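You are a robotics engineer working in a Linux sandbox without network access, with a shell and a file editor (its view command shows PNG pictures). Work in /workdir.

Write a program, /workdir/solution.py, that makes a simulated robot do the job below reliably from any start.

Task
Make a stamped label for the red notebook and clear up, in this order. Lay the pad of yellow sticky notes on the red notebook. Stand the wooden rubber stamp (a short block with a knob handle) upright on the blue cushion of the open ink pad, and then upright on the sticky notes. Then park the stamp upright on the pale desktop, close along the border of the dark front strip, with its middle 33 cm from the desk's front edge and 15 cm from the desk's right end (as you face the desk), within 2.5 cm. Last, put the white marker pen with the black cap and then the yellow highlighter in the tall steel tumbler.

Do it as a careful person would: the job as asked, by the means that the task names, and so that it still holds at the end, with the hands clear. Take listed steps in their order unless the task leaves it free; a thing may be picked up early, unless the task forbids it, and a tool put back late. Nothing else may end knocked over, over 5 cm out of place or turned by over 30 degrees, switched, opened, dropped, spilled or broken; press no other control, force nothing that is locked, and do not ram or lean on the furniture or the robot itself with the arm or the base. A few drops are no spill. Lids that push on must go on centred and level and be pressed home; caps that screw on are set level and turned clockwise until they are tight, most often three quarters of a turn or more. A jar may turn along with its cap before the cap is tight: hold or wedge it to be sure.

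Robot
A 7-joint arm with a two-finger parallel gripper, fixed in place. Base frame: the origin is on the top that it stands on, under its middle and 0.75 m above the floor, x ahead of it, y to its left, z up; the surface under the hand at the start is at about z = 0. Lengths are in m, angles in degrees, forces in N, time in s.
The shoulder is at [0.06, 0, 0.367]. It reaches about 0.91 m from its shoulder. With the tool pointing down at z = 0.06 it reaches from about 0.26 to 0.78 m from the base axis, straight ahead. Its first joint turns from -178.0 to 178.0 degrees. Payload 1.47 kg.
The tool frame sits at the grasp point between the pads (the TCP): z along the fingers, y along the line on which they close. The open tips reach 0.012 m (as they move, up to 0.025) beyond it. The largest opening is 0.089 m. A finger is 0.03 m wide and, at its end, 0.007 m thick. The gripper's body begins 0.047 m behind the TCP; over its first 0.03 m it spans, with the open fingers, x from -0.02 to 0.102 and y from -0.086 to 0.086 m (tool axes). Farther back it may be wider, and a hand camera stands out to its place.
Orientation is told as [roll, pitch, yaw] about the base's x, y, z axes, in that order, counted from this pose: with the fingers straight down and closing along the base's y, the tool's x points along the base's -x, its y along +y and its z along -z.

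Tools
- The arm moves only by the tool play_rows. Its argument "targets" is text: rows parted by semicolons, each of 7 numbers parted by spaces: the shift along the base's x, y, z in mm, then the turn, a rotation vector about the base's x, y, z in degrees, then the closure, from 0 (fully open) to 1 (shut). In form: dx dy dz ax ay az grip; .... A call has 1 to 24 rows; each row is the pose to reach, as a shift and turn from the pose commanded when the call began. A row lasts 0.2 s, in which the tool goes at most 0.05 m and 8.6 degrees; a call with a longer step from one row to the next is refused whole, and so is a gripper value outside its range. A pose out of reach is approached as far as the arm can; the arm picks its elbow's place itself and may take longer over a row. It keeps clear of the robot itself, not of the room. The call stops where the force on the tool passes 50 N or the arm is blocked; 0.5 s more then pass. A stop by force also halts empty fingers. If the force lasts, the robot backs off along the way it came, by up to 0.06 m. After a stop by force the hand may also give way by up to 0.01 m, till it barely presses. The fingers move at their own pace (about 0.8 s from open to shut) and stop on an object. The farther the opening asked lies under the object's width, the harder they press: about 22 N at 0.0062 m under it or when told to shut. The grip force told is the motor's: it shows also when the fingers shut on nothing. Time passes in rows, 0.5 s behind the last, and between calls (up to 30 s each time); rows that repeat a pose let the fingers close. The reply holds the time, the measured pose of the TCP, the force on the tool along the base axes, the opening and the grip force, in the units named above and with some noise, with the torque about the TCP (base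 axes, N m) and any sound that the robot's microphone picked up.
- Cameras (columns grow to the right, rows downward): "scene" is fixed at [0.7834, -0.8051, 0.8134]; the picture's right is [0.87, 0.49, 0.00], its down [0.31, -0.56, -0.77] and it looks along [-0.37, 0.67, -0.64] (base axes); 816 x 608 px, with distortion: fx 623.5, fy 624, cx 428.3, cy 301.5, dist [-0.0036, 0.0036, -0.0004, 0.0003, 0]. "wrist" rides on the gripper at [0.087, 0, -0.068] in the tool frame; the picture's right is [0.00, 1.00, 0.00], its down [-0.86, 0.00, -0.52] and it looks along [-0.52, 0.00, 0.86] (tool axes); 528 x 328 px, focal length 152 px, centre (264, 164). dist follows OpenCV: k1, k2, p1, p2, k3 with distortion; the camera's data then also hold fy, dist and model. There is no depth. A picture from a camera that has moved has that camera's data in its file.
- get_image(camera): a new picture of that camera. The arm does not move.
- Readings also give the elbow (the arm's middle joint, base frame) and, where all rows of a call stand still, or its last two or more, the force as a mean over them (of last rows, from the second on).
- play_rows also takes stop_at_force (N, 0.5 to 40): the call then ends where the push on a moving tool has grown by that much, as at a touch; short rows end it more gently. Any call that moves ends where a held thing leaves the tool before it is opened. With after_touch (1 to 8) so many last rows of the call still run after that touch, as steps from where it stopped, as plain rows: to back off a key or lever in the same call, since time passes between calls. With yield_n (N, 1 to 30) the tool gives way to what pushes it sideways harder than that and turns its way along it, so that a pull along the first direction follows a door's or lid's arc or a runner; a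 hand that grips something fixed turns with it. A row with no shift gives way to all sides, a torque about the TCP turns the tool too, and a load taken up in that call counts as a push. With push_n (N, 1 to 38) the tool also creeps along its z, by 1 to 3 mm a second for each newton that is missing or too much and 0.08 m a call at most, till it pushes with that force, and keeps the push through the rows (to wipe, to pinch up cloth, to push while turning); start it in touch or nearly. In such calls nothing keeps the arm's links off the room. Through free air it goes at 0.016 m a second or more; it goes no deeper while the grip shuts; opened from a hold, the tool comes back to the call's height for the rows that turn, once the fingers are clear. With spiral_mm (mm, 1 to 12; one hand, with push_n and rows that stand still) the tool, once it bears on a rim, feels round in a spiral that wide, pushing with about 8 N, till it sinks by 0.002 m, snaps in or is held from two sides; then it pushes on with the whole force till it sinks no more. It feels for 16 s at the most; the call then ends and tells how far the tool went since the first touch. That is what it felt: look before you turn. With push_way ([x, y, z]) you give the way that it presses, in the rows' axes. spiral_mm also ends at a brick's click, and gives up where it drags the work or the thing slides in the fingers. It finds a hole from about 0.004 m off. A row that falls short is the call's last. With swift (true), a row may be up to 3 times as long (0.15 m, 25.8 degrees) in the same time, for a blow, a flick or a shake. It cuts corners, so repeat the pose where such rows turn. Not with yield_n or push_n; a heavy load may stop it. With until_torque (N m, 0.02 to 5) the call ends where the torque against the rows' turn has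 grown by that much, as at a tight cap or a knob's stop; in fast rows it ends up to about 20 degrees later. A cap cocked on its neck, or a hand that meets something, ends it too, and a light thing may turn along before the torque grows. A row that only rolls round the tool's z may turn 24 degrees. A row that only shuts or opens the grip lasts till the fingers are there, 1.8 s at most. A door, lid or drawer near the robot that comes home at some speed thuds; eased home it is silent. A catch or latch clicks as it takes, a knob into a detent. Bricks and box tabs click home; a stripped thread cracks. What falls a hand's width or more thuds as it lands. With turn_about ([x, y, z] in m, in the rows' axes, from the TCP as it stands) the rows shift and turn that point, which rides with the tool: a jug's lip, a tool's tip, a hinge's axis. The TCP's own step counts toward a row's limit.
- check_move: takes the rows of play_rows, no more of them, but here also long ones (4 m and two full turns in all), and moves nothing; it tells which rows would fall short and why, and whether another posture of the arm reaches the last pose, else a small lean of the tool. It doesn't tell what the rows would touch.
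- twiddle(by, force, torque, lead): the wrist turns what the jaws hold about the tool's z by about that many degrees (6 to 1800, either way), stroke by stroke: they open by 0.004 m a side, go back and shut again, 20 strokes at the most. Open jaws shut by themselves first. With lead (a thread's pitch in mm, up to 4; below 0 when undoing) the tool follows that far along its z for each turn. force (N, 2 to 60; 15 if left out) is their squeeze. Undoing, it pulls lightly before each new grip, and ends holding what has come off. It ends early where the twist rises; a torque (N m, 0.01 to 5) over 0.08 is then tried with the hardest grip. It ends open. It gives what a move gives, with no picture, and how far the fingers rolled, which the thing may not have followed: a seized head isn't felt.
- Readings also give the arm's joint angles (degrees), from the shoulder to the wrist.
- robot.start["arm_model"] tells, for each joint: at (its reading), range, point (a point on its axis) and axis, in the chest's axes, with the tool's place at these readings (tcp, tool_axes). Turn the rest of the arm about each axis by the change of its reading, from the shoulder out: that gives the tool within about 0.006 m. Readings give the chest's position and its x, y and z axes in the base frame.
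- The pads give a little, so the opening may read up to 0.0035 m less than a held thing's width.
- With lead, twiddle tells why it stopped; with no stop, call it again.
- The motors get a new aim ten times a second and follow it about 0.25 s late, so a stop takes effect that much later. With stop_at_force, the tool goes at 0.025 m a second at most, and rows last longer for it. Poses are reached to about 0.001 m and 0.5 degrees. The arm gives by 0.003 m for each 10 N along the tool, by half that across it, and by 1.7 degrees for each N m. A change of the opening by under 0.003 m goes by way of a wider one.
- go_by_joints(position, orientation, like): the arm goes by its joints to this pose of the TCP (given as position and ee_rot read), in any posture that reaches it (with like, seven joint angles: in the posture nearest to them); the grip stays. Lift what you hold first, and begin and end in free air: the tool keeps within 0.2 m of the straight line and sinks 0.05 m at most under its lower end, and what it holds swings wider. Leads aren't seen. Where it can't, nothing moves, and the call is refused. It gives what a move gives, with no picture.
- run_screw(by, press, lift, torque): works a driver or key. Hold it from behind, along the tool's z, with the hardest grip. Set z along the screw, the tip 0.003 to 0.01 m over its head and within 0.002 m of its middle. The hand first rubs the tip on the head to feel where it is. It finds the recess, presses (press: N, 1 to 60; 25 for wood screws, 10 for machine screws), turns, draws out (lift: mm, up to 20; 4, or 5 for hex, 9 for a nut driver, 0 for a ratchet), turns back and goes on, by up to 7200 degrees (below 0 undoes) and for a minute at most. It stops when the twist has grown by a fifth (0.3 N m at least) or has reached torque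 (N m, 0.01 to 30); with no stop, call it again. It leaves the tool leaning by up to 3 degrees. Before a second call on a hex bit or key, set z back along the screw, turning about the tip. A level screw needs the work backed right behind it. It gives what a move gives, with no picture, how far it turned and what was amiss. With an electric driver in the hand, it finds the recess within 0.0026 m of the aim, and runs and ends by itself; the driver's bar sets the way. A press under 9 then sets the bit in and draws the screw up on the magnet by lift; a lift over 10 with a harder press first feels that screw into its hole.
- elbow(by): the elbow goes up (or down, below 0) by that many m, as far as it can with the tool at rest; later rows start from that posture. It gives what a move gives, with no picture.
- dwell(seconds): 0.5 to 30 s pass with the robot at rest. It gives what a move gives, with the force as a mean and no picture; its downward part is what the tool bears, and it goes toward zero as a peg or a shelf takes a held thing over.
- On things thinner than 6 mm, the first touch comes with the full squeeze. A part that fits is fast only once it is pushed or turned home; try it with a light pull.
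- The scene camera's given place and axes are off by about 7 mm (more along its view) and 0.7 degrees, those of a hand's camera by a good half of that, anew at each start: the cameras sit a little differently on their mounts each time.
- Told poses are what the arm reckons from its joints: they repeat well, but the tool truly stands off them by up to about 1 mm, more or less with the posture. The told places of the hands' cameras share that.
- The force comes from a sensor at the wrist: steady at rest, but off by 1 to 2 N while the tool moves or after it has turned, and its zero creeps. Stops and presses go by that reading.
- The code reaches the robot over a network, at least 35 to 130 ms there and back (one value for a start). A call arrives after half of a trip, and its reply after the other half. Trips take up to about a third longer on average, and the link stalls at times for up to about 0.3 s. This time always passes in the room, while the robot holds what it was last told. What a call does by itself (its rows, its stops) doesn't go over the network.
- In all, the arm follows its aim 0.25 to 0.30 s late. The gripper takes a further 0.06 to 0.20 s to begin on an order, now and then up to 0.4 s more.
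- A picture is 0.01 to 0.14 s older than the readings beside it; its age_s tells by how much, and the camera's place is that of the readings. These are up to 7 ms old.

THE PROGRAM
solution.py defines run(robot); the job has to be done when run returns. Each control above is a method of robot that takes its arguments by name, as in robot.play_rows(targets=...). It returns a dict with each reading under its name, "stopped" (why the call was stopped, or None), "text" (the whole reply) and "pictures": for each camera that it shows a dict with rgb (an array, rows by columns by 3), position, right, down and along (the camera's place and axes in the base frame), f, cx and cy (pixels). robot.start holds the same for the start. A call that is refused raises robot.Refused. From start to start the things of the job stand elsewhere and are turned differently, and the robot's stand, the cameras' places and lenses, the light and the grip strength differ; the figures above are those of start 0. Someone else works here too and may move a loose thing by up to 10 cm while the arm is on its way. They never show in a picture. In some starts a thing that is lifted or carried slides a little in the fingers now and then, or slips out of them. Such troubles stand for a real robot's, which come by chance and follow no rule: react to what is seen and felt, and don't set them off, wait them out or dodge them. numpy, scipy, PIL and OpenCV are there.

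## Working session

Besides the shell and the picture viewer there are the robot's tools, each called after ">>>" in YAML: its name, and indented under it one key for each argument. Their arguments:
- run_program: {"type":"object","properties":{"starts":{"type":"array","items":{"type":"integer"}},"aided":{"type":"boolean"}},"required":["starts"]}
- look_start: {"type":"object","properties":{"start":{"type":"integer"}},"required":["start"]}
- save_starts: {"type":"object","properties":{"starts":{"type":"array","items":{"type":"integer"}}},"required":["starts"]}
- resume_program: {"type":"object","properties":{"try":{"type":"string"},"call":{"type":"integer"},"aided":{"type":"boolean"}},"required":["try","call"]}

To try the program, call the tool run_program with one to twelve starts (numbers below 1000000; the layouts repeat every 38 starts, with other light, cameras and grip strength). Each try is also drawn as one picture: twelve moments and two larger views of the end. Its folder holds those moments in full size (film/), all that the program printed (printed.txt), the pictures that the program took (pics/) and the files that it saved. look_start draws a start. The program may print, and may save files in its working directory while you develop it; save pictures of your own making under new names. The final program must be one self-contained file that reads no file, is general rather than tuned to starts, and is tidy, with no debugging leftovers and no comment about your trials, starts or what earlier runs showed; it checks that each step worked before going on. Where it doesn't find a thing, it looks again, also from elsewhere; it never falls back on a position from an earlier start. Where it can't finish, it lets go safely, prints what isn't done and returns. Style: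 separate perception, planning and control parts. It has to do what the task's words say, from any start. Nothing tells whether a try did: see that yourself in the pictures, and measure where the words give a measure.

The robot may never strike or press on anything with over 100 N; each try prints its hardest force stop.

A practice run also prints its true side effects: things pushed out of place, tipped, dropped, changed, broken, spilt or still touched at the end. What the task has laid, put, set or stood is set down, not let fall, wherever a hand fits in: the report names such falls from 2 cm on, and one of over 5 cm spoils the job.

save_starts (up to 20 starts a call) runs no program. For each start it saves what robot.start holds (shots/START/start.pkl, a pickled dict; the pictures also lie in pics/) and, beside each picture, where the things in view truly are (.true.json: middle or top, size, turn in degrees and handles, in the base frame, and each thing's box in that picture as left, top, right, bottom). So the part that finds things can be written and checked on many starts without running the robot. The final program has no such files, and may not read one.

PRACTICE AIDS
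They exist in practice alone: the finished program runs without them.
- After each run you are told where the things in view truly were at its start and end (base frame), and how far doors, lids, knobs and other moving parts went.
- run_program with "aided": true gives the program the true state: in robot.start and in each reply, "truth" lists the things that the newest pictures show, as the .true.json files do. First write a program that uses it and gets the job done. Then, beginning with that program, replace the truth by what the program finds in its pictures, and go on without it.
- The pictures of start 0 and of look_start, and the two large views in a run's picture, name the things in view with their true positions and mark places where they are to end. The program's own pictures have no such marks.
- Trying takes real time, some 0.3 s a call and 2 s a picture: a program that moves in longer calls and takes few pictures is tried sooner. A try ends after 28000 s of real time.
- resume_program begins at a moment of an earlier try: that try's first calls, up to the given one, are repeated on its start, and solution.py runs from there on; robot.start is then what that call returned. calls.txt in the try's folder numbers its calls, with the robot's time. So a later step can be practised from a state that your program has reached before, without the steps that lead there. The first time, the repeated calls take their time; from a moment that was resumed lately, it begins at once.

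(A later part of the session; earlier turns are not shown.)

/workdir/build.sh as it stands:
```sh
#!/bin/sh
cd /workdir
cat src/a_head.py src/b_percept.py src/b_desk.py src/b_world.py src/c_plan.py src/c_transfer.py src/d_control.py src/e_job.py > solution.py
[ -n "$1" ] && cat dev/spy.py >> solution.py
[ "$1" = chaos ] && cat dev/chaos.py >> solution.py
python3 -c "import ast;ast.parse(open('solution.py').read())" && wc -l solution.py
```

```bash
cd /workdir && cat src/c_plan.py src/d_control.py
```

```text
# =============================================================================
# Planning
# =============================================================================

@dataclass
class Load:
    """What rides on the wrist: the hand at some opening and maybe a thing in it."""
    opening: float
    name: str = None
    in_hand: np.ndarray = None

    def held_spheres(self):
        return carried(self.in_hand, thing_spheres(self.name))

    def loosened(self):
        """The load with the fingers opened for letting go."""
        return replace(self, opening=min(self.opening + OPEN_WIDTH[self.name] - HELD_WIDTH[self.name], FULL_OPENING))


@dataclass
class Station:
    """A working pose and the poses close by for coming and leaving, each with its posture and the fingers' opening."""
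    entry_opening: float
    exit_opening: float
    tool: np.ndarray
    joints: np.ndarray
    entry: np.ndarray
    entry_joints: np.ndarray
    exit: np.ndarray
    exit_joints: np.ndarray

    def following(self, before, after, turning):
        """The station after the thing that it was planned for has proved to lie a little elsewhere."""
        spin = turn(Z, turning * Rotation.from_matrix(after[:3, :3] @ before[:3, :3].T).as_rotvec()[2])
        motion = pose(after[:3, 3]) @ spin @ pose(-before[:3, 3])
        return replace(self, tool=motion @ self.tool, entry=motion @ self.entry, exit=motion @ self.exit)


def thing_prisms(name, place):
    """The obstacles that a thing makes."""
    length, width, height = SIZE[name]
    top = place[2, 3] + height
    if name == TUMBLER:
        return [Prism(place, (0, 0), width / 2, 0, top, TUMBLER_BORE)]
    if name == CUSHION:
        return [Prism(place, CASE_HALF, 0, 0, top + 0.002), Prism(place @ pose(LID_OFFSET * Y), CASE_HALF, 0, 0, place[2, 3] + LID_RIM)]
    if name == NOTEBOOK:
        return [Prism(place, (length / 2 + 0.002, width / 2), 0, 0, top + 0.002)]
    spheres = carried(place, thing_spheres(name))
    frame = turn(Z, yaw_of(place))
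    local = spheres[:, :3] @ frame[:3, :3]
    low, high = (local - spheres[:, 3:]).min(0), (local + spheres[:, 3:]).max(0)
    return [Prism(frame @ pose((low + high) / 2), tuple((high - low)[:2] / 2), 0, 0, high[2])]


def least_gap(spheres, prisms):
    gaps = [(prism.distance(spheres[..., :3]) - spheres[..., 3]).min(-1) for prism in prisms]
    return np.min(gaps, 0)


def mutual_gap(a, b):
    squares = (dot(a[..., :3], a[..., :3])[..., :, None] + dot(b[..., :3], b[..., :3])[..., None, :]
               - 2 * a[..., :3] @ np.swapaxes(b[..., :3], -1, -2))
    return (np.sqrt(np.maximum(squares, 0)) - a[..., :, None, 3] - b[..., None, :, 3]).min((-1, -2))


def shortfall(value, wanted):
    """Cost that is 0 from the wanted value on and 1 at zero."""
    return np.clip(1 - value / wanted, 0, None) ** 2


def cheapest(costs, count):
    """Indices of the lowest finite costs."""
    return np.argsort(costs)[:min(count, np.isfinite(costs).sum())]


class Planner:
    """Rates poses and finds paths among the things that the world model knows.

    Gaps are told in four columns: to the desktop, from the hand to obstacles,
    from the held thing to obstacles, and from the arm to obstacles or itself.
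    """

    LEAST_GAPS = np.array([-0.001, 0.002, 0.001, 0.004])
    TRAVEL_GAPS = np.array([0.03, 0.02, 0.02, 0.015])
    SWIVELS = deg([0, -30, 30])
    JOINT_WEIGHTS = np.array([1.0, 1.5, 0.7, 1.0, 0.4, 0.6, 0.25])

    def __init__(self, arm, world):
        self.arm, self.world = arm, world
        self.random = np.random.default_rng(0)

    def obstacles(self, *ignored):
        """What to keep clear of; fingers may come close to what an ignored thing lies on."""
        places, desk = self.world.places(), self.world.desk
        loose = [place[:3, 3] for name, place in places.items() if name in HELD_WIDTH]
        prisms = STAND + ([desk.clutter(loose)] if desk else [])
        if TUMBLER not in places:
            prisms.append(Prism(pose(), (2, 2), 0, 0, SIZE[TUMBLER][2]))
        bases = {base for name in ignored if name in HELD_WIDTH for base in self.world.beneath(name)}
        for name, place in places.items():
            if name not in ignored:
                prisms += thing_prisms(name, shifted(place, -0.004 * Z) if name in bases else place)
        return prisms

    def _hand_gaps(self, tools, load, prisms):
        hand = carried(tools, hand_spheres(load.opening))
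        floor = (hand[..., 2] - hand[..., 3]).min(-1)
        held_gap = np.ones_like(floor)
        if load.name:
            held = carried(tools, load.held_spheres())
            floor = np.minimum(floor, (held[..., 2] - held[..., 3]).min(-1))
            held_gap = least_gap(held, prisms)
        return np.stack([floor, least_gap(hand, prisms), held_gap], -1)

    def _arm_gap(self, frames, load, prisms):
        links = [carried(frames[..., k, :, :], spheres) for k, spheres in enumerate(LINK_SPHERES)]
        hand = hand_spheres(load.opening)
        hand = hand[hand[:, 3] > 0.01]
        if load.name:
            hand = np.vstack([hand, load.held_spheres()])
        hand = carried(frames[..., 6, :, :], hand)
        moving = np.concatenate(links[1:], -2)
        return np.min([
            least_gap(moving, prisms), (moving[..., 2] - moving[..., 3]).min(-1),
            mutual_gap(np.concatenate(links[:3], -2), np.concatenate(links[4:] + [hand], -2)),
            mutual_gap(np.concatenate(links[3:5], -2), hand) + 0.005], 0)

    def gaps(self, joints, load, prisms):
        frames = self.arm.frames(joints)
        return np.concatenate([self._hand_gaps(frames[..., 6, :, :], load, prisms),
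                               self._arm_gap(frames, load, prisms)[..., None]], -1)

    def rate(self, tools, load, prisms):
        """Best posture and its cost for each tool pose; the cost is inf where there is none."""
        joints, costs = np.full((len(tools), 7), np.nan), np.full(len(tools), np.inf)
        hand = self._hand_gaps(tools, load, prisms)
        free = np.flatnonzero((hand >= self.LEAST_GAPS[:3]).all(1))
        if not len(free):
            return joints, costs
        options, swivels = self.arm.postures(tools[free], self.SWIVELS)
        valid = ~np.isnan(options[..., 0]) & (np.abs(swivels) < deg(70))
        angles = options[valid]
        gap = self._arm_gap(self.arm.frames(angles), load, prisms)
        cost = np.full(valid.shape, np.inf)
        cost[valid] = np.where(gap < self.LEAST_GAPS[3], np.inf, (
            3 * shortfall(gap, 0.05) + 3 * shortfall(self.arm.leeway(angles), deg(25))
            + 3 * shortfall(self.arm.bend(angles), deg(30)) + swivels[valid] ** 2
            + 2 * np.clip(np.abs(angles[:, 4]) - deg(80), 0, None)))
        joints[free] = options[np.arange(len(free)), cost.argmin(1)]
        costs[free] = cost.min(1) + 2 * shortfall(hand[free, 1:], 0.02).sum(1)
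        return joints, costs

    def _keeps_clear(self, path, load, prisms, margins):
        """Whether a path keeps its margins; near its ends, the ends' own gaps are allowed."""
        gaps = self.gaps(path, load, prisms)
        places = self.arm.tool(path)[:, :3, 3]
        needed = np.broadcast_to(margins, gaps.shape)
        for end in (0, -1):
            away = np.linalg.norm(places - places[end], axis=1)[:, None]
            needed = np.minimum(needed, np.minimum(gaps[end] - 0.002, 0.8 * gaps[end]) + 0.08 * away)
        return bool((gaps >= needed).all())

    def line(self, joints, shift, load, prisms):
        """The posture after a straight shift of the tool, or None if that is barred."""
        start, path = self.arm.tool(joints), [joints]
        for part in np.linspace(0, 1, int(np.linalg.norm(shift) / 0.015) + 2)[1:]:
            step = self.arm.nearest(shifted(start, part * shift), path[-1])
            if step is None or np.abs(step - path[-1]).max() > deg(30) or self.arm.leeway(step) < deg(2):
                return None
            path.append(step)
        clear = ((self.gaps(path[-1], load, prisms) >= self.LEAST_GAPS).all()
                 and self._keeps_clear(np.array(path), load, prisms, self.LEAST_GAPS + 0.001))
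        return path[-1] if clear else None

    def way_out(self, joints, shifts, load, prisms):
        """The first of some shifts that leads into the open, else the most open one, with its end posture; or None."""
        best, most_room = None, -np.inf
        for shift in shifts:
            end = self.line(joints, shift, load, prisms)
            room = -np.inf if end is None else self.gaps(end, load, prisms)[1:].min()
            if room > self.TRAVEL_GAPS[1:].min():
                return shift, end
            if room > most_room + 0.003:
                best, most_room = (shift, end), room
        return best

    def _leg_is_free(self, start, end, load, prisms):
        path = np.linspace(start, end, int(np.abs((end - start) * self.JOINT_WEIGHTS).max() / deg(1.2)) + 3)
        if load.name:
            inside = self.world.desk.inset(self.arm.tool(path)[:, :3, 3])
            if inside.min() < min(0.06, inside[0], inside[-1]) - 0.02:
                return False
        return self._keeps_clear(path, load, prisms, self.TRAVEL_GAPS)

    def _detours(self, start, goal):
        """Postures above both ends and on the way between them."""
        postures = []
        for joints in (start, goal, (start + goal) / 2):
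            tool = self.arm.tool(joints)
            out = heading(self.arm.outward(tool[:3, 3]))
            reach = (tool[:3, 3] - self.arm.shoulder) @ out
            for rise, draw in itertools.product((0.05, 0.12, 0.22), (0, 0.5)):
                postures.append(self.arm.nearest(shifted(tool, rise * Z + draw * (0.5 - reach) * out), joints))
            for height in (0.3, 0.45):
                place = (self.arm.shoulder + 0.45 * out) * (1, 1, 0) + height * Z
                ready = self.arm.postures(tool_pose(place, bearing(out))[None], np.zeros(1))[0][0, 0]
                postures.append(np.append(ready[:6], joints[6]))
        return [p for p in postures if p is not None and not np.isnan(p).any()]

    def _escape(self, joints, load, prisms):
        """Postures, each a short step from the last, that lead from a tight place into the open."""
        postures = []
        for _ in range(10):
            steps = joints + self.random.normal(0, deg(3), (120, 7)) / np.sqrt(self.JOINT_WEIGHTS)
            room = np.column_stack([self.gaps(steps, load, prisms) / self.TRAVEL_GAPS, self.arm.leeway(steps) / deg(3)])
            best = np.log(np.clip(room, 1e-6, (8, 3, 3, 3, 3))).sum(1).argmax()
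            joints = steps[best]
            postures.append(joints)
            if room[best, :3].min() > 3:
                break
        return postures

    def route(self, start, goal, load, prisms):
        """Postures that lead from start to goal by straight joint moves, or None."""
        if self._leg_is_free(start, goal, load, prisms):
            return [goal]
        nodes, tested = [start, goal], {(0, 1): False}
        extra = self._detours(start, goal)
        needed = np.minimum(self.TRAVEL_GAPS, 0.7 * self.gaps(np.array(nodes), load, prisms).min(0))
        for _ in range(3):
            nodes += [p for p in extra if self.arm.leeway(p) > deg(2) and (self.gaps(p, load, prisms) >= needed).all()]
            chain = self._shortest_chain(np.array(nodes), tested, load, prisms)
            if chain:
                return chain
            picks = self.random.integers(len(nodes), size=(20, 2))
            extra = [*(np.array(nodes)[picks].mean(1) + self.random.normal(0, deg(14), (20, 7))),
                     *self._escape(start, load, prisms), *self._escape(goal, load, prisms)]
        return None

    def _shortest_chain(self, nodes, tested, load, prisms):
        """Lazy roadmap search from node 0 to node 1: legs are tested only when they are used."""
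        lengths = np.linalg.norm((nodes[:, None] - nodes) * self.JOINT_WEIGHTS, axis=-1) + 0.25
        while True:
            for (a, b), free in tested.items():
                if not free:
                    lengths[a, b] = lengths[b, a] = np.inf
            total, before = dijkstra(lengths, indices=0, return_predecessors=True)
            if np.isinf(total[1]):
                return None
            chain = [1]
            while chain[0] != 0:
                chain.insert(0, before[chain[0]])
            for leg in (tuple(sorted(pair)) for pair in zip(chain, chain[1:])):
                if leg not in tested:
                    tested[leg] = self._leg_is_free(nodes[leg[0]], nodes[leg[1]], load, prisms)
                if not tested[leg]:
                    break
            else:
                return list(nodes[chain[1:]])


# =============================================================================
# Control
# =============================================================================

class Controller:
    """Makes the robot's calls and keeps its latest readings."""

    TOOL_DOWN = np.diag([-1.0, 1.0, -1.0])
    MOST_ROWS = 24

    def __init__(self, robot, arm):
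        self.robot, self.arm = robot, arm
        self.readings = robot.start
        self.aim = self.tool
        self.closure = 1 - min(self.opening / FULL_OPENING, 1)

    @property
    def tool(self):
        turned = Rotation.from_euler("xyz", self.readings["ee_rot"], degrees=True).as_matrix()
        return pose(self.readings["position"], turned @ self.TOOL_DOWN)

    @property
    def joints(self):
        return deg(self.readings["joint angles"])

    @property
    def opening(self):
        return self.readings["finger_gap"]

    def _settle(self, reply, target):
        """Takes in a reply; tells whether the tool came to its target."""
        self.readings = reply
        distance, angle = pose_gap(self.tool, target)
        arrived = not reply["stopped"] and distance < 0.004 and angle < deg(2)
        self.aim = target if arrived else self.tool
        return arrived

    def _play(self, targets, **options):
        for first in range(0, len(targets), self.MOST_ROWS):
            batch, rows = targets[first:first + self.MOST_ROWS], []
            for target in batch:
                shift = 1000 * (target[:3, 3] - self.aim[:3, 3])
                spin = Rotation.from_matrix(target[:3, :3] @ self.aim[:3, :3].T).as_rotvec(degrees=True)
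                rows.append(" ".join(f"{value:.3f}" for value in (*shift, *spin, self.closure)))
            if not self._settle(self.robot.play_rows(targets="; ".join(rows), **options), batch[-1]):
                return False
        return True

    def _line(self, start, target, step):
        distance, angle = pose_gap(start, target)
        spin = Rotation.from_matrix(target[:3, :3] @ start[:3, :3].T).as_rotvec()
        return [pose(start[:3, 3] + part * (target[:3, 3] - start[:3, 3]),
                     Rotation.from_rotvec(part * spin).as_matrix() @ start[:3, :3])
                for part in np.linspace(0, 1, int(max(distance / step, angle / deg(6))) + 2)[1:]]

    def slide(self, target, step=0.02, touch=None):
        """Moves the tool in a straight line; tells whether it arrived.

        With touch, the move ends where the push on the tool has grown by that force.
        """
        options = {"stop_at_force": touch} if touch else {}
        for _ in range(2):
            arrived = self._play(self._line(self.aim, target, step), **options)
            if arrived or self.readings["stopped"]:
                break
        return arrived

    def wipe(self, shift, force):
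        """Moves the tool along a level top while it presses down on it."""
        self._play(self._line(self.aim, shifted(self.aim, shift), 0.004), push_n=force, push_way=[0, 0, -1])
        self.aim = self.tool

    def _swing(self, joints):
        target = self.arm.tool(joints)
        angles = Rotation.from_matrix(target[:3, :3] @ self.TOOL_DOWN).as_euler("xyz", degrees=True)
        return self._settle(self.robot.go_by_joints(
            position=target[:3, 3].tolist(), orientation=angles.tolist(), like=np.degrees(joints).tolist()), target)

    def _trace(self, start, end):
        stops = [self.aim, *self.arm.tool(np.linspace(start, end, 4)[1:])]
        return self._play([target for a, b in zip(stops, stops[1:]) for target in self._line(a, b, 0.02)])

    def follow(self, goal):
        """Moves all joints evenly to a posture; tells whether the tool arrived.

        The robot refuses joint moves close to things. There, rows trace the same way.
        """
        count = int(np.abs(goal - self.joints).max() / deg(12)) + 2
        path, done = np.linspace(self.joints, goal, count + 1), 0
        while done < count:
            for end in sorted({count, count - 1, (done + count) // 2, done + 1} - {done}, reverse=True):
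                try:
                    arrived = self._swing(path[end])
                    break
                except self.robot.Refused:
                    continue
            else:
                arrived = self._trace(path[done], path[end])
            if not arrived:
                return False
            done = end
        return True

    def set_opening(self, opening):
        closure = float(np.clip(1 - opening / FULL_OPENING, 0, 1))
        if abs(closure - self.closure) > 0.01:
            self.closure = closure
            self._play([self.aim])
            if self.readings["stopped"]:
                self._play([self.aim])

    def picture(self, camera):
        return self.robot.get_image(camera=camera)["pictures"][camera]
```

```bash
cd /workdir && cat src/c_transfer.py
```

```text
GROUND_GAP = 0.0013


def pinch(spot, azimuth, tilt, flip, width, depth):
    """Tool pose whose fingers, tilted along a low thing, reach a depth below a spot on it."""
    corner = np.clip(tilt / deg(25), -1, 1) * FINGER_HALF_WIDTH
    ahead = fingertip(width) * np.sin(tilt) - corner * np.cos(tilt)
    drop = fingertip(width) * np.cos(tilt) + FINGER_HALF_WIDTH * abs(np.sin(tilt))
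    return tool_pose(spot - ahead * heading(azimuth) + (drop - depth) * Z, azimuth, tilt, flip)


def lying_frame(origin, axis):
    """Frame whose x runs along an axis and whose y is level."""
    across = unit(np.cross(Z, axis))
    return pose(origin, np.column_stack([axis, across, np.cross(axis, across)]))


def notes_grips(place):
    for azimuth, tilt, back in itertools.product(
            deg([0, 90, 180, 270]), deg([-12, 0, 12, 24, 34, 42, 50, 56]), (0, 0.014, 0.026)):
        tool = pinch(-back * heading(azimuth), azimuth, tilt, 0, HELD_WIDTH[NOTES], -GROUND_GAP)
        yield place @ tool, 0.6 * abs(tilt) + 25 * back + 2000 * back ** 2


def standing_grips(place):
    knob = apply(place, KNOB_HEIGHT * Z[None])[0]
    for azimuth, tilt, deep in itertools.product(deg(np.arange(0, 360, 15)), deg([0, 15, 30, 45, 58]), (0.006, 0.016)):
        yield tool_pose(knob, azimuth, tilt) @ pose(-deep * Z), 0.5 * tilt + 100 * (deep - 0.006)


def clear_of(spheres, openings, found):
    """Those of some grips whose hand keeps off some spheres as it closes."""
    hand = np.vstack([hand_spheres(opening) for opening in openings])
    return [(tool, cost) for tool, cost in found if mutual_gap(carried(tool, hand), spheres) > -0.002]


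def knob_grips(place, opening):
    """Grips on a fallen stamp's knob."""
    knob, width = apply(place, KNOB_HEIGHT * Z[None])[0], HELD_WIDTH[STAMP]
    found = [(pinch(knob, bearing(-place[:3, 2]) + skew, tilt, flip, width, depth),
              abs(tilt - deg(45)) + 2 * abs(skew) + 300 * (0.012 - depth))
             for skew, tilt, flip, depth in itertools.product(
                 deg([0, -20, 20]), deg([-20, 0, 20, 32, 45, 58]), (0, np.pi), (0.012, 0.008))]
    return clear_of(carried(place, thing_spheres(STAMP)[:-2]), (opening, width), found)


def block_grips(place, axis, opening):
    """Grips on a fallen stamp's block, across one of its axes."""
    half, found = np.divide(BLOCK, 2), []
    top = apply(place, half[2] * Z[None])[0] + np.abs(place[2, :3]) @ half * Z
    for side, skew, tilt, back, depth in itertools.product(
            deg([90, -90]), deg([0, -18, 18]), deg([0, 20, 35, 48, 58]), (0, 0.75), (0.022, 0.012)):
        way = heading(bearing(place[:3, axis]) + side)
        spot = top - back * (np.abs(way @ place[:3, :3]) @ half) * way
        found.append((pinch(spot, bearing(way) + skew, tilt, 0, BLOCK[axis], depth),
                      tilt + 5 * abs(skew) + back + 100 * (0.022 - depth)))
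    return clear_of(carried(place, thing_spheres(STAMP)[-2:]), (opening, BLOCK[axis]), found)


def pen_grips(name, place, opening, skews):
    """Grips near the ends; a skewed one swings the pen round as the fingers close."""
    length, width, _ = SIZE[name]
    for end, inset, tilt, flip, lean, skew in itertools.product(
            (1, -1), (0.012, 0.017, 0.04), deg([-20, 0, 15, 30, 38, 45, 55, 63]), (0, np.pi), deg([0, -12, 12]), skews):
        along = end * place[:3, 0]
        depth = width / 2 - GROUND_GAP - (opening / 2 + 0.003) * abs(np.sin(lean))
        frame = lying_frame(place[:3, 3] + (length / 2 - inset) * along, -along) @ turn(Z, skew) @ turn(X, lean)
        yield (frame @ pinch(np.zeros(3), 0.0, tilt, flip, width, depth),
               10 * abs(lean) + abs(tilt - deg(30)) + 0.4 * flip + 2 * (inset < 0.015) + 5 * abs(skew))


def grips(name, place):
    """Ways of taking hold of a thing, the plainest first: the fingers' opening before and after, tool poses and costs."""
    opening, width = OPEN_WIDTH[name], HELD_WIDTH[name]
    if name in PENS:
        ways = [(opening, width, list(pen_grips(name, place, opening, deg(skews))))
                for opening, skews in ((opening, [0]), (0.042, [-14, 14]), (0.05, [-28, 28]), (0.06, [-40, 40]))]
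    elif name == NOTES:
        ways = [(opening, width, list(notes_grips(place)))]
    elif place[2, 2] > np.cos(deg(40)):
        ways = [(opening, width, list(standing_grips(place)))]
    else:
        ways = [(0.052, width, knob_grips(place, 0.052))]
        ways += [(BLOCK[axis] + 0.028, BLOCK[axis], block_grips(place, axis, BLOCK[axis] + 0.028))
                 for axis in (1, 0, 2) if abs(place[2, axis]) < 0.4]
    return [(opening, width, *map(np.array, zip(*found))) for opening, width, found in ways if found]


def pressing_spots(name, place, out):
    """Points on a thing's top at which a fingertip can drag it."""
    length, width, height = SIZE[name]
    if name == NOTES:
        return [place[:3, 3] + height * Z - back * heading(out) for back in (0.012, 0.024)]
    if name in PENS:
        return [place[:3, 3] + width / 2 * Z + part * length * place[:3, 0] for part in (-0.42, -0.25, 0.25, 0.42)]
    return [apply(place, BLOCK_HEIGHT / 2 * Z[None])[0] + width / 2 * Z] if abs(place[2, 1]) > 0.9 else []


@dataclass
class Spot:
    """Goal for a thing that is set down on another one (base) or on the desk (no base).

    It is aimed at the offset, or up to the slack beside it, and counts within the tolerance.
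    Alignment is the cost of a turn away from the offset's, or from whole periods on.
    """
    base: str
    offset: np.ndarray
    slack: float
    tolerance: float
    period: float = np.pi
    alignment: float = 0.05

    @property
    def support(self):
        return self.base

    def frame(self, places):
        return places[self.base] @ self.offset if self.base else self.offset

    def poses(self, places, load):
        """For each turn, the two poses that are least off the aim and least close to other things."""
        frame, turns, swings = self.frame(places), deg(np.arange(0, 360, 10)), deg(np.arange(-180, 180, 45))
        shifts = np.vstack([np.zeros(3), self.slack * heading(bearing(-frame[:3, 3]) + swings)])
        poses = np.array([pose(frame[:3, 3]) @ turn(Z, angle) @ pose(axes=frame[:3, :3]) for angle in turns])
        poses = np.array([shifted(poses, shift) for shift in shifts])
        others = [prism for name, place in places.items() if name not in (load.name, self.base)
                  for prism in thing_prisms(name, place)]
        costs = (np.append(0, 1 + 0.1 * np.abs(swings))[:, None]
                 + self.alignment * np.minimum((wrap(turns, self.period) / deg(20)) ** 2, 3)
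                 + 4 * shortfall(least_gap(carried(poses, thing_spheres(load.name)), STAND + others), 0.006))
        fingers = carried(np.linalg.inv(load.in_hand), finger_spheres(load.opening))
        if self.base and (fingers[:, 2] - fingers[:, 3]).min() < -0.004:
            costs += np.inf
        best = np.argsort(costs, 0)[:2], np.arange(len(turns))
        return poses[best].reshape(-1, 4, 4), costs[best].ravel()

    def approaches(self, place):
        return [0.05 * Z, 0.025 * Z, 0.016 * Z]

    def holds(self, places, name):
        frame, place = self.frame(places), places[name]
        return np.linalg.norm((place - frame)[:2, 3]) < self.tolerance and place[2, 2] > np.cos(deg(12))


@dataclass
class Inside:
    """Goal for a pen: in the tumbler as deep as the fingers can follow, its ends off to one side."""
    length: float
    side: float
    lower_offset: float
    upper_offset: float

    base, support = TUMBLER, None
    RIM_GAP = 0.006

    def poses(self, places, load):
        hand, way, length = np.linalg.inv(load.in_hand), heading(self.side), self.length
        stand = (pose(places[TUMBLER][:3, 3] + self.lower_offset * way + TUMBLER_FLOOR * Z)
                 @ turn(np.cross(Z, way), (self.upper_offset - self.lower_offset) / length) @ pose(length / 2 * Z))
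        upright = turn(Y, -np.copysign(np.pi / 2, hand[0, 3]))
        poses = np.array([stand @ turn(Z, angle) @ upright for angle in deg(np.arange(0, 360, 15))])
        spheres = carried(poses @ hand, hand_spheres(load.loosened().opening))
        rises, wall = np.arange(0.03, 0.12, 0.003), thing_prisms(TUMBLER, places[TUMBLER])
        barred = np.array([least_gap(spheres + (0, 0, rise, 0), wall) < self.RIM_GAP for rise in rises])
        rise = np.where(barred, rises[:, None] + 0.003, rises[0]).max(0)
        return shifted(poses, rise[:, None] * Z), 20 * rise

    def depth(self, place):
        """How far the pen's lower end is below the rim."""
        return SIZE[TUMBLER][2] + self.length / 2 - place[2, 3]

    def approaches(self, place):
        return [(self.depth(place) + gap) * Z - self.lower_offset * heading(self.side) for gap in (0.03, 0.015)]


class TransferPlanner(Planner):
    """Chooses how to take a thing so that it can be put where it belongs, and from where to look."""

    GRIP_BATCH = 30

    def _station(self, tool, joints, entries, entry_load, exits, exit_load, prisms):
        entry = self.way_out(joints, entries, entry_load, prisms)
        leave = entry and self.way_out(joints, exits, exit_load, prisms)
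        return leave and Station(entry_load.opening, exit_load.opening, tool, joints,
                                 shifted(tool, entry[0]), entry[1], shifted(tool, leave[0]), leave[1])

    def retreats(self, tool):
        back = -tool[:3, 2]
        return [0.07 * back, 0.07 * unit(back + Z), 0.06 * Z, 0.04 * back]

    def lifts(self, tool):
        away = heading(self.arm.outward(tool[:3, 3]))
        back = unit(-tool[:3, 2] * (1, 1, 0))
        return [0.045 * Z, 0.025 * Z] + [0.02 * Z + reach * way for reach in (0.1, 0.05) for way in (back, away)]

    def _pick(self, load, opening, tool, joints):
        return self._station(tool, joints, self.retreats(tool), Load(opening), self.lifts(tool), load, self.obstacles(load.name))

    def _rate_goal(self, load, goal, now):
        poses, costs = goal.poses(self.world.places(), load)
        tools = poses @ np.linalg.inv(load.in_hand)
        joints, effort = self.rate(tools, load.loosened(), self.obstacles(load.name, goal.support))
        way = np.nan_to_num(np.linalg.norm((joints - now) * self.JOINT_WEIGHTS, axis=-1))
        return tools, joints, costs + effort + 0.3 * way

    def _put(self, load, goal, tool, joints):
        return self._station(tool, joints, goal.approaches(tool @ load.in_hand), load, self.retreats(tool),
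                             Load(load.loosened().opening), self.obstacles(load.name, goal.support))

    def puts(self, load, goal, now, steady=False):
        """Stations for putting a held thing at its goal, best first; steady favours the tool's present turn."""
        tools, joints, costs = self._rate_goal(load, goal, now)
        if steady:
            costs += 10 * Rotation.from_matrix(tools[:, :3, :3] @ self.arm.tool(now)[:3, :3].T).magnitude()
        return filter(None, (self._put(load, goal, tools[k], joints[k]) for k in cheapest(costs, 12)))

    def transfers(self, name, goal):
        """Stations for taking a thing and for putting it at its goal, with their cost; best first."""
        for way in grips(name, self.world.places()[name]):
            yield from self._transfers(name, goal, *way)

    def _transfers(self, name, goal, opening, width, tools, costs):
        joints, effort = self.rate(tools, Load(opening), self.obstacles(name))
        costs = costs + effort
        waiting, options = list(cheapest(costs, len(costs))), []
        while waiting or options:
            batch, waiting = waiting[:self.GRIP_BATCH], waiting[self.GRIP_BATCH:]
            for k in batch:
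                load = Load(width, name, gripped(name, self.world.places()[name], tools[k], width)[0])
                ends, end_joints, end_costs = self._rate_goal(load, goal, joints[k])
                options += [(costs[k] + end_costs[j], k, load, ends[j], end_joints[j]) for j in cheapest(end_costs, 2)]
            options.sort(key=lambda option: option[0])
            while options and (not waiting or options[0][0] < costs[waiting[0]] + 3):
                total, k, load, end, end_joints = options.pop(0)
                pick = self._pick(load, opening, tools[k], joints[k])
                put = pick and self._put(load, goal, end, end_joints)
                if put:
                    yield pick, put, total

    def _awkwardness(self, name, places):
        """How hard a thing is to get at in some poses: far out, near other things, under the stand or at an edge."""
        spheres, prisms = carried(places, thing_spheres(name)), self.obstacles(name)
        reach = np.linalg.norm((places[..., :3, 3] - self.arm.shoulder)[..., :2], axis=-1)
        return (8 * np.clip(reach - 0.5, 0, None) + 2 * shortfall(least_gap(spheres, prisms), 0.06)
                + 3 * shortfall(least_gap(spheres, [replace(STAND[0], bottom=0)]), 0.12)
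                + 3 * shortfall(self.world.desk.inset(spheres[..., :3]).min(-1), 0.08))

    def asides(self, name, place):
        """Goals on a free part of the desk, for gripping a thing anew; a fallen stamp may be just turned round."""
        rest = resting_poses(name)[0][0]
        spots = np.vstack([self.arm.shoulder * (1, 1, 0) + reach * heading(deg(np.arange(0, 360, 5)))
                           for reach in np.arange(0.3, 0.6, 0.03)])
        turned = np.array([[pose(spot) @ turn(Z, angle) @ rest for spot in spots] for angle in (0, np.pi / 2)])
        spot = spots[np.argmin(self._awkwardness(name, turned).sum(0) + np.linalg.norm(spots - place[:3, 3], axis=1))]
        goals = [Spot(None, pose(spot) @ rest, 0.02, 0.05, alignment=0)]
        if name == STAMP and place[2, 2] < 0.5:
            lying = resting_way(name, place)
            knob_inwards = turn(Z, self.arm.outward(spot) - bearing(-lying[:3, 2])) @ pose(axes=lying[:3, :3])
            goals.append(Spot(None, pose(spot + (lying[2, 3] + 0.005) * Z) @ knob_inwards, 0.02, 0.05, 2 * np.pi, 2.0))
        return goals

    def pulls(self, name):
        """Stations for drawing a lying thing into easier reach with the shut fingers on its top; best first."""
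        place, prisms = self.world.places()[name], self.obstacles(name)
        out = self.arm.outward(place[:3, 3])
        shifts = 0.06 * heading(out + deg(np.arange(0, 360, 20)))
        tracks = np.array([[shifted(place, part * shift) for part in (0, 0.25, 0.5, 1)] for shift in shifts])
        gaps, gains = least_gap(carried(tracks, thing_spheres(name)), prisms), self._awkwardness(name, tracks)
        free = gaps[:, 1:].min(1) > np.minimum(gaps[:, 0], 0.008)
        ways = cheapest(np.where(free & (gains[:, -1] < gains[:, 0] - 0.1), gains[:, -1], np.inf), 5)
        presses = [(pinch(spot, out + swing, tilt, 0, 0.0, 0.0), abs(tilt - deg(30)) + 0.3 * abs(swing))
                   for spot in pressing_spots(name, place, out) for swing in deg([0, -90, 90, 180])
                   for tilt in deg([0, 20, 30, 40, 50, 56, 62])]
        if not presses:
            return
        tools, costs = map(np.array, zip(*presses))
        joints, effort = self.rate(tools, Load(0.0), prisms)
        for way, k in itertools.product(ways, cheapest(costs + effort, 4)):
            station = self._station(tools[k], joints[k], self.retreats(tools[k]), Load(0.0), [shifts[way]], Load(0.0), prisms)
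            if station:
                yield station

    def _free_postures(self, tools, costs, load):
        prisms = self.obstacles()
        joints, effort = self.rate(np.array(tools), load, prisms)
        return [joints[k] for k in cheapest(costs + effort, 30) if (self.gaps(joints[k], load, prisms) >= self.TRAVEL_GAPS).all()]

    def lookouts(self, place, load, height):
        """Postures, best first, in which the wrist camera looks down at a place from a height."""
        out, tools, costs = self.arm.outward(place), [], []
        is_far = np.linalg.norm((place - self.arm.shoulder)[:2]) > 0.4
        for swing, tilt, back, rise in itertools.product(
                deg([0, -45, 45, -90, 90, 180]), deg([25, 0, 45]), (0, 0.07, 0.14), (0, 0.06, 0.14)):
            tool = tool_pose((0, 0, 0), out + swing, tilt)
            eye = place + (height + rise) * Z - back * heading(out if is_far else out + np.pi)
            tools.append(shifted(tool, eye - tool[:3, :3] @ WRIST_CAMERA))
            costs.append(0.3 * abs(swing) + abs(tilt - deg(25)) + 10 * back + 8 * rise)
        return self._free_postures(tools, costs, load)

    def overview(self, azimuth, reach, height, tilt, roll, load):
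        """Postures for looking over a part of the desk."""
        foot = self.arm.shoulder * (1, 1, 0) + reach * heading(azimuth)
        rises = np.array([0, 0.05, 0.1])
        return self._free_postures([tool_pose(foot + (height + rise) * Z, azimuth, tilt, roll) for rise in rises], 20 * rises, load)
```

```bash
cd /workdir && cat src/e_job.py
```

```text
# =============================================================================
# The job
# =============================================================================

class Worker:
    """Moves, looks and handles things, checking each of its actions."""

    TRIES = 6
    TOUCH = 3.0
    BOTH = ("wrist", "scene")
    # Azimuth from the desk's long axis, reach, height, tilt and roll of the tool for looking over the desk.
    OVERVIEWS = [(deg(azimuth), reach, height, deg(tilt), deg(roll)) for azimuth, reach, height, tilt, roll in (
        (7, 0.42, 0.30, 15, -50), (-43, 0.42, 0.30, 15, 0), (-10, 0.68, 0.24, 25, 0),
        (-22, 0.66, 0.22, 30, 0), (10, 0.6, 0.22, 20, 0), (0, 0.3, 0.22, -10, 0),
        (-40, 0.26, 0.22, -10, 0), (-80, 0.3, 0.22, 0, 0), (-20, 0.46, 0.22, 10, 0))]
    FIRST_OVERVIEWS = 3

    def __init__(self, robot):
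        self.arm = Arm(robot.start)
        self.control = Controller(robot, self.arm)
        self.world = World(self.arm)
        self.planner = TransferPlanner(self.arm, self.world)
        self.first_views = [self.view(camera, picture) for camera, picture in robot.start["pictures"].items()]

    # Moving

    @property
    def load(self):
        return Load(self.control.opening, self.world.held, self.world.in_hand)

    def check_hold(self):
        name = self.world.held
        if name and self.control.opening < 0.5 * HELD_WIDTH[name]:
            self.world.release(self.control.tool)
            self.control.set_opening(OPEN_WIDTH[name])
            raise Trouble(f"the {name} slipped out of the fingers")

    def expect(self, arrived):
        self.check_hold()
        if not arrived:
            raise Trouble(f"a move ended early ({self.control.readings['stopped'] or 'short of its aim'})")

    def go(self, joints):
        """Goes to a posture if there is a free way to it; tells whether there is."""
        route = self.planner.route(self.control.joints, joints, self.load, self.planner.obstacles())
        for posture in route or ():
            self.expect(self.control.follow(posture))
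        return bool(route)

    def go_to_any(self, postures):
        return any(self.go(joints) for joints in postures[:3])

    def withdraw(self):
        """Draws the hand back from whatever it is close to."""
        control, prisms = self.control, self.planner.obstacles()
        if (self.planner.gaps(control.joints, self.load, prisms) < Planner.TRAVEL_GAPS).any():
            shifts = self.planner.lifts(control.tool) if self.world.held else self.planner.retreats(control.tool)
            way = self.planner.way_out(control.joints, shifts, self.load, prisms)
            if way:
                control.slide(shifted(control.aim, way[0]), touch=4 * self.TOUCH)

    # Looking

    def view(self, camera, picture=None):
        control = self.control
        return self.world.view(camera, picture or control.picture(camera), control.joints, control.tool, control.opening)

    def look(self, *sought, cameras=BOTH):
        """Takes pictures and updates what is known; returns the names of the things seen."""
        return self.world.observe([self.view(camera) for camera in cameras], sought)

    def glance(self, name):
        """Looks for a thing with the wrist camera; returns the view if the thing is seen in it."""
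        view = self.view("wrist")
        return view if name in self.world.observe([view], [name]) else None

    def tour(self, overviews, along=None):
        """Visits places for looking over the desk and yields the views from each."""
        along = yaw_of(self.world.desk.frame) if along is None else along
        for azimuth, *rest in overviews:
            if self.go_to_any(self.planner.overview(along + azimuth, *rest, self.load)):
                yield [self.view(camera) for camera in self.BOTH]

    def survey(self):
        """Finds the desk's edges and all the things."""
        world, views = self.world, self.first_views
        self.control.set_opening(0.01)
        glances = self.tour([(azimuth, 0.4, 0.4, deg(15), 0) for azimuth in deg([0, -50, 50])], along=0)
        for more in itertools.chain([[]], glances):
            views += more
            world.desk = Desk.find(views)
            if world.desk:
                break
        else:
            raise Trouble("the desk's dark strip isn't to be seen")
        for more in self.tour(self.OVERVIEWS[:self.FIRST_OVERVIEWS]):
            views += more
        for more in itertools.chain([[]], self.tour(self.OVERVIEWS[self.FIRST_OVERVIEWS:])):
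            views += more
            world.survey(views)
            if world.desk.measure([view for view in views if view.source == "wrist"]) and len(world.places()) == len(SIZE):
                return

    def look_down_at(self, name, height):
        """Looks at a thing from above, following it if it lies elsewhere; returns the wrist's view if it is seen."""
        for _ in range(3):
            place = self.world.places()[name]
            if not self.go_to_any(self.planner.lookouts(place[:3, 3] + SIZE[name][2] * Z, self.load, height)):
                break
            view = self.glance(name)
            if not view:
                self.look(name, cameras=["scene"])
            elif name == STAMP and self.has_moved(name, place, 0.012, deg(40)):
                self.look(name)
            if not self.has_moved(name, place, 0.012 if name == TUMBLER else 0.04, np.pi):
                return view
        return None

    def find(self, name):
        """Looks for a thing where it was, then all over the desk; returns a view of it from above."""
        view = name in self.world.places() and (self.look_down_at(name, 0.2) or self.look_down_at(name, 0.32))
        for views in () if view else self.tour(self.OVERVIEWS):
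            view = self.world.locate(views, name) and self.look_down_at(name, 0.2)
            if view:
                break
        if not view:
            raise Trouble(f"the {name} isn't to be seen")
        return view

    def has_moved(self, name, before, distance, angle):
        shift, spin = pose_gap(before, self.world.places()[name])
        return shift > distance or (spin > angle and name != TUMBLER)

    # Handling

    def pull_nearer(self, name):
        """Draws a thing into easier reach with the fingertips on its top."""
        self.control.set_opening(0)
        for station in itertools.islice(self.planner.pulls(name), 3):
            planned = self.world.places()[name]
            if self.go(station.entry_joints):
                self.glance(name)
                if not self.has_moved(name, planned, 0.008, np.pi):
                    self.expect(self.control.slide(station.tool @ pose(-0.012 * Z)))
                    self.control.slide(station.tool @ pose(0.003 * Z), step=0.0015, touch=self.TOUCH)
                    self.control.wipe((station.exit - station.tool)[:3, 3], 2 * self.TOUCH)
                    self.expect(self.control.slide(shifted(self.control.aim, 0.04 * Z)))
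                return
        raise Trouble(f"the {name} is out of reach")

    def picks(self, name, goal, shunned):
        """Stations for taking a thing, with their costs: first those that suit its goal, then those for a new grip."""
        def is_new(transfer):
            return all(shift > 0.006 or angle > deg(8) for shift, angle in (pose_gap(transfer[0].tool, tool) for tool in shunned))

        asides = [] if name == NOTES else self.planner.asides(name, self.world.places()[name])
        for target in [goal] + asides:
            for pick, _, cost in itertools.islice(filter(is_new, self.planner.transfers(name, target)), 8):
                yield pick, cost

    def approach(self, name, goal, shunned):
        """Brings the open hand near a thing; returns the station for taking it, or None if it needs another try."""
        planned = self.world.places()[name]
        for pick, cost in self.picks(name, goal, shunned):
            if name == NOTES and cost > 4 and any(self.planner.pulls(name)):
                break
            self.control.set_opening(pick.entry_opening)
            if self.go(pick.entry_joints):
                if not self.glance(name):
                    self.find(name)
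                    if self.has_moved(name, planned, 0.012, deg(10)) or not self.go(pick.entry_joints):
                        return None
                if self.has_moved(name, planned, 0.012, deg(10)):
                    return None
                return pick.following(planned, self.world.places()[name], turning=name != STAMP or planned[2, 2] < 0.7)
        self.pull_nearer(name)
        self.find(name)
        return None

    def grasp(self, name, pick):
        """Closes in on a thing and grips it; backs off and tells so if it isn't between the fingers."""
        control, seen = self.control, self.world.places()[name]
        self.expect(control.slide(pick.entry))
        if control.slide(pick.tool, touch=2 * self.TOUCH):
            self.glance(name)
            if not self.has_moved(name, seen, 0.006, deg(10)):
                control.set_opening(0)
                if abs(control.opening - pick.exit_opening) < 0.006:
                    return True
                control.set_opening(pick.entry_opening)
        self.expect(control.slide(pick.entry))
        self.find(name)
        return False

    def take(self, name, goal):
        """Takes a thing in such a way that it can be put at its goal."""
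        failed = []
        for _ in range(self.TRIES):
            pick = self.approach(name, goal, failed)
            if pick and self.grasp(name, pick):
                self.world.take(name, self.control.tool, pick.exit_opening)
                self.expect(self.control.slide(pick.exit))
                self.glance(name)
                return
            failed += [pick.tool] if pick else []
        raise Trouble(f"the {name} couldn't be taken")

    def bring(self, goal):
        """Carries the held thing to just above its goal and lines it up by sight; returns the station there."""
        control, looked = self.control, False
        for _ in range(self.TRIES):
            for station in itertools.islice(self.planner.puts(self.load, goal, control.joints, steady=looked), 4):
                distance, angle = pose_gap(control.tool, station.entry)
                if looked and distance < 0.025 and angle < deg(16):
                    self.expect(control.slide(station.entry))
                    return station
                if self.go(station.entry_joints):
                    break
            else:
                raise Trouble(f"there is no way to put down the {self.world.held}")
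            looked = True
            if goal.base not in self.look(goal.base) and goal.base:
                planned = self.world.places()[goal.base]
                self.find(goal.base)
                looked = not self.has_moved(goal.base, planned, 0.008, np.pi) and self.go(station.entry_joints)
        raise Trouble(f"the {self.world.held} couldn't be lined up")

    def let_go(self, retreat):
        self.control.set_opening(self.load.loosened().opening)
        self.world.release(self.control.tool)
        self.expect(self.control.slide(shifted(self.control.aim, retreat)))

    def set_down(self, goal):
        """Lowers the held thing at its goal till it touches, and lets go."""
        station = self.bring(goal)
        self.expect(self.control.slide(shifted(station.tool, 0.012 * Z), touch=2 * self.TOUCH))
        self.control.slide(shifted(station.tool, -0.012 * Z), step=0.0015, touch=self.TOUCH)
        self.check_hold()
        self.let_go((station.exit - station.tool)[:3, 3])

    def can_put(self, goal):
        """Tells whether the held thing is seen to be held in a way that suits its goal."""
        return self.world.held in self.look() and any(self.planner.puts(self.load, goal, self.control.joints))

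    def put_back(self):
        """Frees the hand: sets the held thing down on a free part of the desk, or else right below."""
        for goal in self.planner.asides(self.world.held, self.world.taken_from):
            try:
                return self.set_down(goal)
            except Trouble:
                if not self.world.held:
                    return
        self.control.slide(shifted(self.control.aim, -self.control.aim[2, 3] * Z), step=0.004, touch=self.TOUCH)
        self.let_go(0.06 * Z)


class Job(Worker):
    """The task's steps in their order."""

    ATTEMPTS = 10

    def __init__(self, robot):
        super().__init__(robot)
        self.empty_looks = {}

    def place(self, name, goal):
        """Puts a thing on its spot and sees that it is there."""
        if self.world.held != name:
            if goal.base and goal.base not in self.world.places():
                self.find(goal.base)
            self.find(name)
            self.take(name, goal)
        self.set_down(goal)
        if not self.glance(name):
            self.find(name)
        if not goal.holds(self.world.places(), name):
            raise Trouble(f"the {name} isn't where it should be")

    def is_stowed(self, name):
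        """Looks into the tumbler; tells whether it has come to hold a pen since the pen was first taken."""
        self.control.set_opening(OPEN_WIDTH[name])
        inside = self.world.tumbler_inside(self.find(TUMBLER))
        if name in self.world.handled and changed_share(self.empty_looks.setdefault(name, inside), inside) > 0.04:
            self.world.stowed.add(name)
        self.empty_looks[name] = inside
        return name in self.world.stowed

    def insert(self, goal):
        """Lowers the held pen into the tumbler and lets go; if it is held up, lifts it out again to try another side."""
        control, station = self.control, self.bring(goal)
        at_rim = shifted(station.tool, (goal.depth(station.tool @ self.world.in_hand) - 0.01) * Z)
        if control.slide(at_rim, step=0.004, touch=self.TOUCH):
            control.slide(station.tool, step=0.004, touch=self.TOUCH)
        self.check_hold()
        if control.tool[2, 3] > station.tool[2, 3] + 0.025:
            goal.side += deg(110)
            self.expect(control.slide(station.entry))
            return False
        self.let_go((station.exit - station.tool)[:3, 3])
        return True

    def stow(self, name, goal):
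        """Puts a pen into the tumbler and sees that it is there."""
        if self.world.held != name:
            if self.is_stowed(name):
                return
            self.find(name)
            self.take(name, goal)
        if not any(self.insert(goal) for _ in range(4)):
            raise Trouble(f"the {name} meets something on its way into the tumbler")
        if not self.is_stowed(name):
            raise Trouble(f"the {name} isn't in the tumbler")

    def attempt(self, action, name, goal):
        """Tries a step several times; tells whether it worked."""
        for tries in range(self.ATTEMPTS):
            try:
                if tries:
                    self.withdraw()
                    if self.world.held and (tries % 2 == 0 or not self.can_put(goal)):
                        self.put_back()
                action(name, goal)
                return True
            except Trouble as trouble:
                print(f"Trouble: {trouble}.")
        return False

    def steps(self):
        """Each step as its words, its action, its thing and its goal."""
        def top(base):
            return pose(SIZE[base][2] * Z)

        side = self.arm.outward(self.world.places().get(TUMBLER, pose())[:3, 3])
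        return [
            ("lay the sticky notes on the notebook", self.place, NOTES, Spot(NOTEBOOK, top(NOTEBOOK), 0.015, 0.04, np.pi / 2)),
            ("stand the stamp on the ink pad", self.place, STAMP, Spot(CUSHION, top(CUSHION), 0.005, 0.015, np.pi, 1.0)),
            ("stand the stamp on the sticky notes", self.place, STAMP, Spot(NOTES, top(NOTES), 0.005, 0.018, np.pi / 2)),
            ("park the stamp", self.place, STAMP, Spot(None, self.world.desk.parking(), 0.006, 0.012, np.pi, 2.0)),
            ("put the marker pen in the tumbler", self.stow, MARKER, Inside(SIZE[MARKER][0], side, -0.007, 0.015)),
            ("put the highlighter in the tumbler", self.stow, HIGHLIGHTER, Inside(SIZE[HIGHLIGHTER][0], side + deg(130), 0.018, 0.017))]

    def work(self):
        """Does the steps; returns the words of those that aren't done."""
        self.survey()
        steps = self.steps()
        for k, (_, action, name, goal) in enumerate(steps):
            if not self.attempt(action, name, goal):
                return [words for words, *_ in steps[k:]]
        undone = []
        for words, action, name, goal in (steps[0], steps[3]):
            self.find(name)
            if not goal.holds(self.world.places(), name) and not self.attempt(action, name, goal):
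                undone.append(words)
        return undone

    def finish(self):
        """Leaves the hand empty and clear of the desk."""
        self.withdraw()
        if self.world.held:
            self.put_back()
        if self.world.desk:
            azimuth, *rest = self.OVERVIEWS[1]
            self.go_to_any(self.planner.overview(yaw_of(self.world.desk.frame) + azimuth, *rest, self.load))


def run(robot):
    job = Job(robot)
    for part in (job.work, job.finish):
        try:
            for words in part() or ():
                print(f"Not done: {words}.")
        except (Trouble, robot.Refused) as trouble:
            print(f"Not finished: {trouble}.")
```

```bash
cd /workdir && ./build.sh dev && cat dev/spy.py && cat dev/chk.py && cat tr.sh
```

```text
2235 solution.py


import builtins, time as _time, pickle as _pickle, traceback as _tb
_trace=open('trace.txt','w')
def trace(*a): builtins.print(*a,file=_trace,flush=True)
def print(*a): trace(*a); builtins.print(*a)
class Spy:
    """Development only: logs the calls."""
    def __init__(s, robot):
        s._r = robot; s.start = robot.start; s.Refused = robot.Refused; s.log = []; s.truth = {}; s.watch=None; s.last=robot.start; s.now={}
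        s._truth(robot.start); s.log.append(('start', {}, robot.start)); s.n=0
    def _truth(s, r):
        for t in r.get('truth') or []:
            n=t['name']+(' body' if t['name']=='ink pad' and 'centre' in t else ''); o=s.truth.get(n)
            if o and n in SIZE and n!=s.watch:
                a,b=np.array(o.get('centre') or o['top']),np.array(t.get('centre') or t['top'])
                if np.abs(a-b).max()>.004: print('   MOVED',n,a,o['yaw'],'->',b,t['yaw'])
            s.truth[n] = t
    def __getattr__(s, name):
        f = getattr(s._r, name)
        def call(**kw):
            try: r = f(**kw); s.n+=1
            except s.Refused as e:
                trace('   REFUSED', name, str(e)[:40], np.round(kw.get('position',0),3).tolist()); raise
            s._truth(r); s.log.append((name, kw, r))
            if 'position' in r:
                s.last=r
                std={'stopped','text','time_s','position','ee_rot','force','wrist_torque','finger_gap','grasp_force','joint angles','elbow','chest position','chest axes','truth','pictures',"joints allow a turn about the tool's z of"}
                x = {k:v for k,v in r.items() if k not in std and k!='mean force' and not k.startswith('stopped')}
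                dq = ' dq%.0f'%np.abs(np.array(kw['like'])-r['joint angles']).max() if 'like' in kw else ''
                trace('   #%d %s t%.1f p%s F%s g%.1f/%.0f q%s%s %s %s' % (s.n,name[:4], r['time_s'], np.round(np.array(r['position'])*1000).astype(int).tolist(), r['force'], r['finger_gap']*1000, r['grasp_force'], np.round(r['joint angles']).astype(int).tolist(), dq, (r['stopped'] or '')[:60], x or ''))
            return r
        return call
def _err(spy,W,n,tool):
    t=spy.truth.get(n)
    if n not in W.filter.poses: return 'NONE'
    p=W.filter.place(n,tool); c=apply(p,np.array([[0,0,0 if n in PENS else SIZE[n][2]*(1 if n==CUSHION else .5)]]))[0]
    if not t: return '@%s y%.0f t%.0f'%(np.round(1000*c).astype(int).tolist(),np.degrees(yaw_of(p)),np.degrees(np.arcsin(abs(p[2,0])) if n in PENS else np.arccos(min(1,p[2,2]))))
    return 'e%s y%.0f/%.0f t%.0f/%s'%(np.round(1000*(c-(t.get('centre') or t['top']))).astype(int).tolist(),np.degrees(yaw_of(p)),t['yaw'],np.degrees(np.arcsin(abs(p[2,0])) if n in PENS else np.arccos(min(1,p[2,2]))),t.get('tilt'))
def _wrap(cls,name,after=None,before=None):
    f=getattr(cls,name)
    def g(self,*a,**k):
        if before: before(self,*a,**k)
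        t=_time.process_time(); r=f(self,*a,**k)
        if after: after(self,r,_time.process_time()-t,*a,**k)
        return r
    setattr(cls,name,g)
_run=run
def run(robot):
    spy=Spy(robot); t0=_time.time()
    _wrap(World,'observe',lambda W,r,dt,views,sought=():trace('   #%d look %s %.1fs seen %s |'%(spy.n,''.join(v.source[0] for v in views),dt,''.join(sorted(n[:2] if n!=TUMBLER else 'tu' for n in r))),
        ' | '.join('%s%s %s'%(n[:6],'' if n in r else ' UNSEEN',_err(spy,W,n,views[0].tool)) for n in {*sought,W.held}-{None})))
    states={}
    def keep(W,views,sought=()):
        if len(views)<3: states[spy.n]=_pickle.dumps(dict(filter=W.filter.__dict__,desk=W.desk.__dict__,pale=W.pale,stowed=W.stowed,handled=W.handled,sought=sought,n=len(views),tt=W.taking_tool,tf=W.taken_from))
    _wrap(World,'observe',before=keep)
    _wrap(World,'survey',lambda W,r,dt,views:trace('   survey %.0fs'%dt,' | '.join(n[:6]+' '+_err(spy,W,n,None) for n in W.ORDER)))
    _wrap(World,'_adopt',lambda W,r,dt,views,n,p:trace('      adopt',n,_err(spy,W,n,views[0].tool)) if len(views)<3 else None)
    _wrap(Desk,'measure',lambda d,r,dt,v:trace('   desk %.1f border %.3f front %.3f end %.3f'%(np.degrees(yaw_of(d.frame)),d.frame[:3,3]@d.frame[:3,1],d.front,d.end+d.frame[:3,3]@d.frame[:3,0])))
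    def step(J,action,name,goal): spy.watch=name; trace('STEP',name,goal.base,'%.0f'%(_time.time()-t0))
    _wrap(Job,'attempt',before=step)
    for m in ('find','approach','grasp','bring','put_back','pull_nearer','let_go','withdraw'):
        _wrap(Worker,m,before=lambda J,*a,m=m:trace(' '+m,a[0] if a and isinstance(a[0],str) else ''))
    global changed_share
    cs=changed_share
    def changed_share(a,b): r=cs(a,b); trace('   changed %.3f'%r); return r
    try: _run(spy)
    except Exception: print(_tb.format_exc()[-900:])
    finally:
        _pickle.dump(spy.log, open('log.pkl', 'wb')); _pickle.dump(states,open('states.pkl','wb')); trace('cpu %.0f wall %.0f'%(_time.process_time(),_time.time()-t0))
"""Compact report on runs: releases, touches, errors."""
import sys,glob,re,os
for pat in sys.argv[1:]:
  for d in sorted(glob.glob('/workdir/runs/'+pat+'*')):
    L=open(d+'/trace.txt').read().split('\n'); out=[]; ctx=''; 
    for i,l in enumerate(L):
        s=l.strip()
        if s.startswith(('grasp','bring','pull_nearer','put_back','withdraw','let_go','find','approach')): ctx=s.split()[0]
        if s.startswith('STEP'): out.append('|')
        if s.startswith('grasp'): out.append('g')
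        if s.startswith('pull'): out.append('PULL')
        if s.startswith('put_back'): out.append('BACK')
        if s.startswith('let_go'): out.append('L')
        if s.startswith('CHAOS'): out.append('chaos')
        if s.startswith('Trouble'): out.append('slip' if 'slipped' in s else '['+s[9:50]+']')
        if s.startswith('changed'): out.append(s[8:])
        if s.startswith('MOVED') and 'pen' not in s: out.append('moved:'+s[6:11])
        if 'UNSEEN' in s: out.append('u')
        m=re.match(r'#(\d+) (play|go_b).* stopped in row',s)
        if m and 'left the tool' not in s and not L[i+1].strip().startswith('let_go') and ctx not in('pull_nearer',): out.append('TOUCH#'+m.group(1))
        m=re.match(r'#(\d+) look',s)
        if m and 'UNSEEN' not in s:
            for n,e in re.findall(r'\| (\w+)[^|]*? e\[([^]]*)\]',s):
                if max(abs(int(x)) for x in e.split(','))>5: out.append('E#%s:%s[%s]'%(m.group(1),n[:3],e.replace(' ','')))
        if 'heard' in s or 'sound' in s: out.append('snd') if 'left the tool' not in s else 0
        if 'Traceback' in s or 'Error' in s: out.append('CRASH '+s)
    print(os.path.basename(d),re.sub(r'(u )+',lambda m:'u%d '%(len(m.group(0))//2),' '.join(out)),L[-2])
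#!/bin/sh
cd /workdir
# tr.sh run from to [m]: trace lines between two call numbers; m keeps the moves
awk -v a=$2 -v b=$3 '{ if (match($0,/^   #[0-9]+/)) n=substr($0,5,RLENGTH-4)+0; if (n>=a && n<=b) print }' runs/$1/trace.txt | grep -v REFUSED | { [ "$4" = m ] && cat || awk '!/^   #[0-9]+ (go_b|play)/ || /stopped|left|heard/'; } | sed 's/ seen [a-z]* |//; s/^ *//; s/, /,/g; s/: the force on the tool.*//' | cut -c1-175
```

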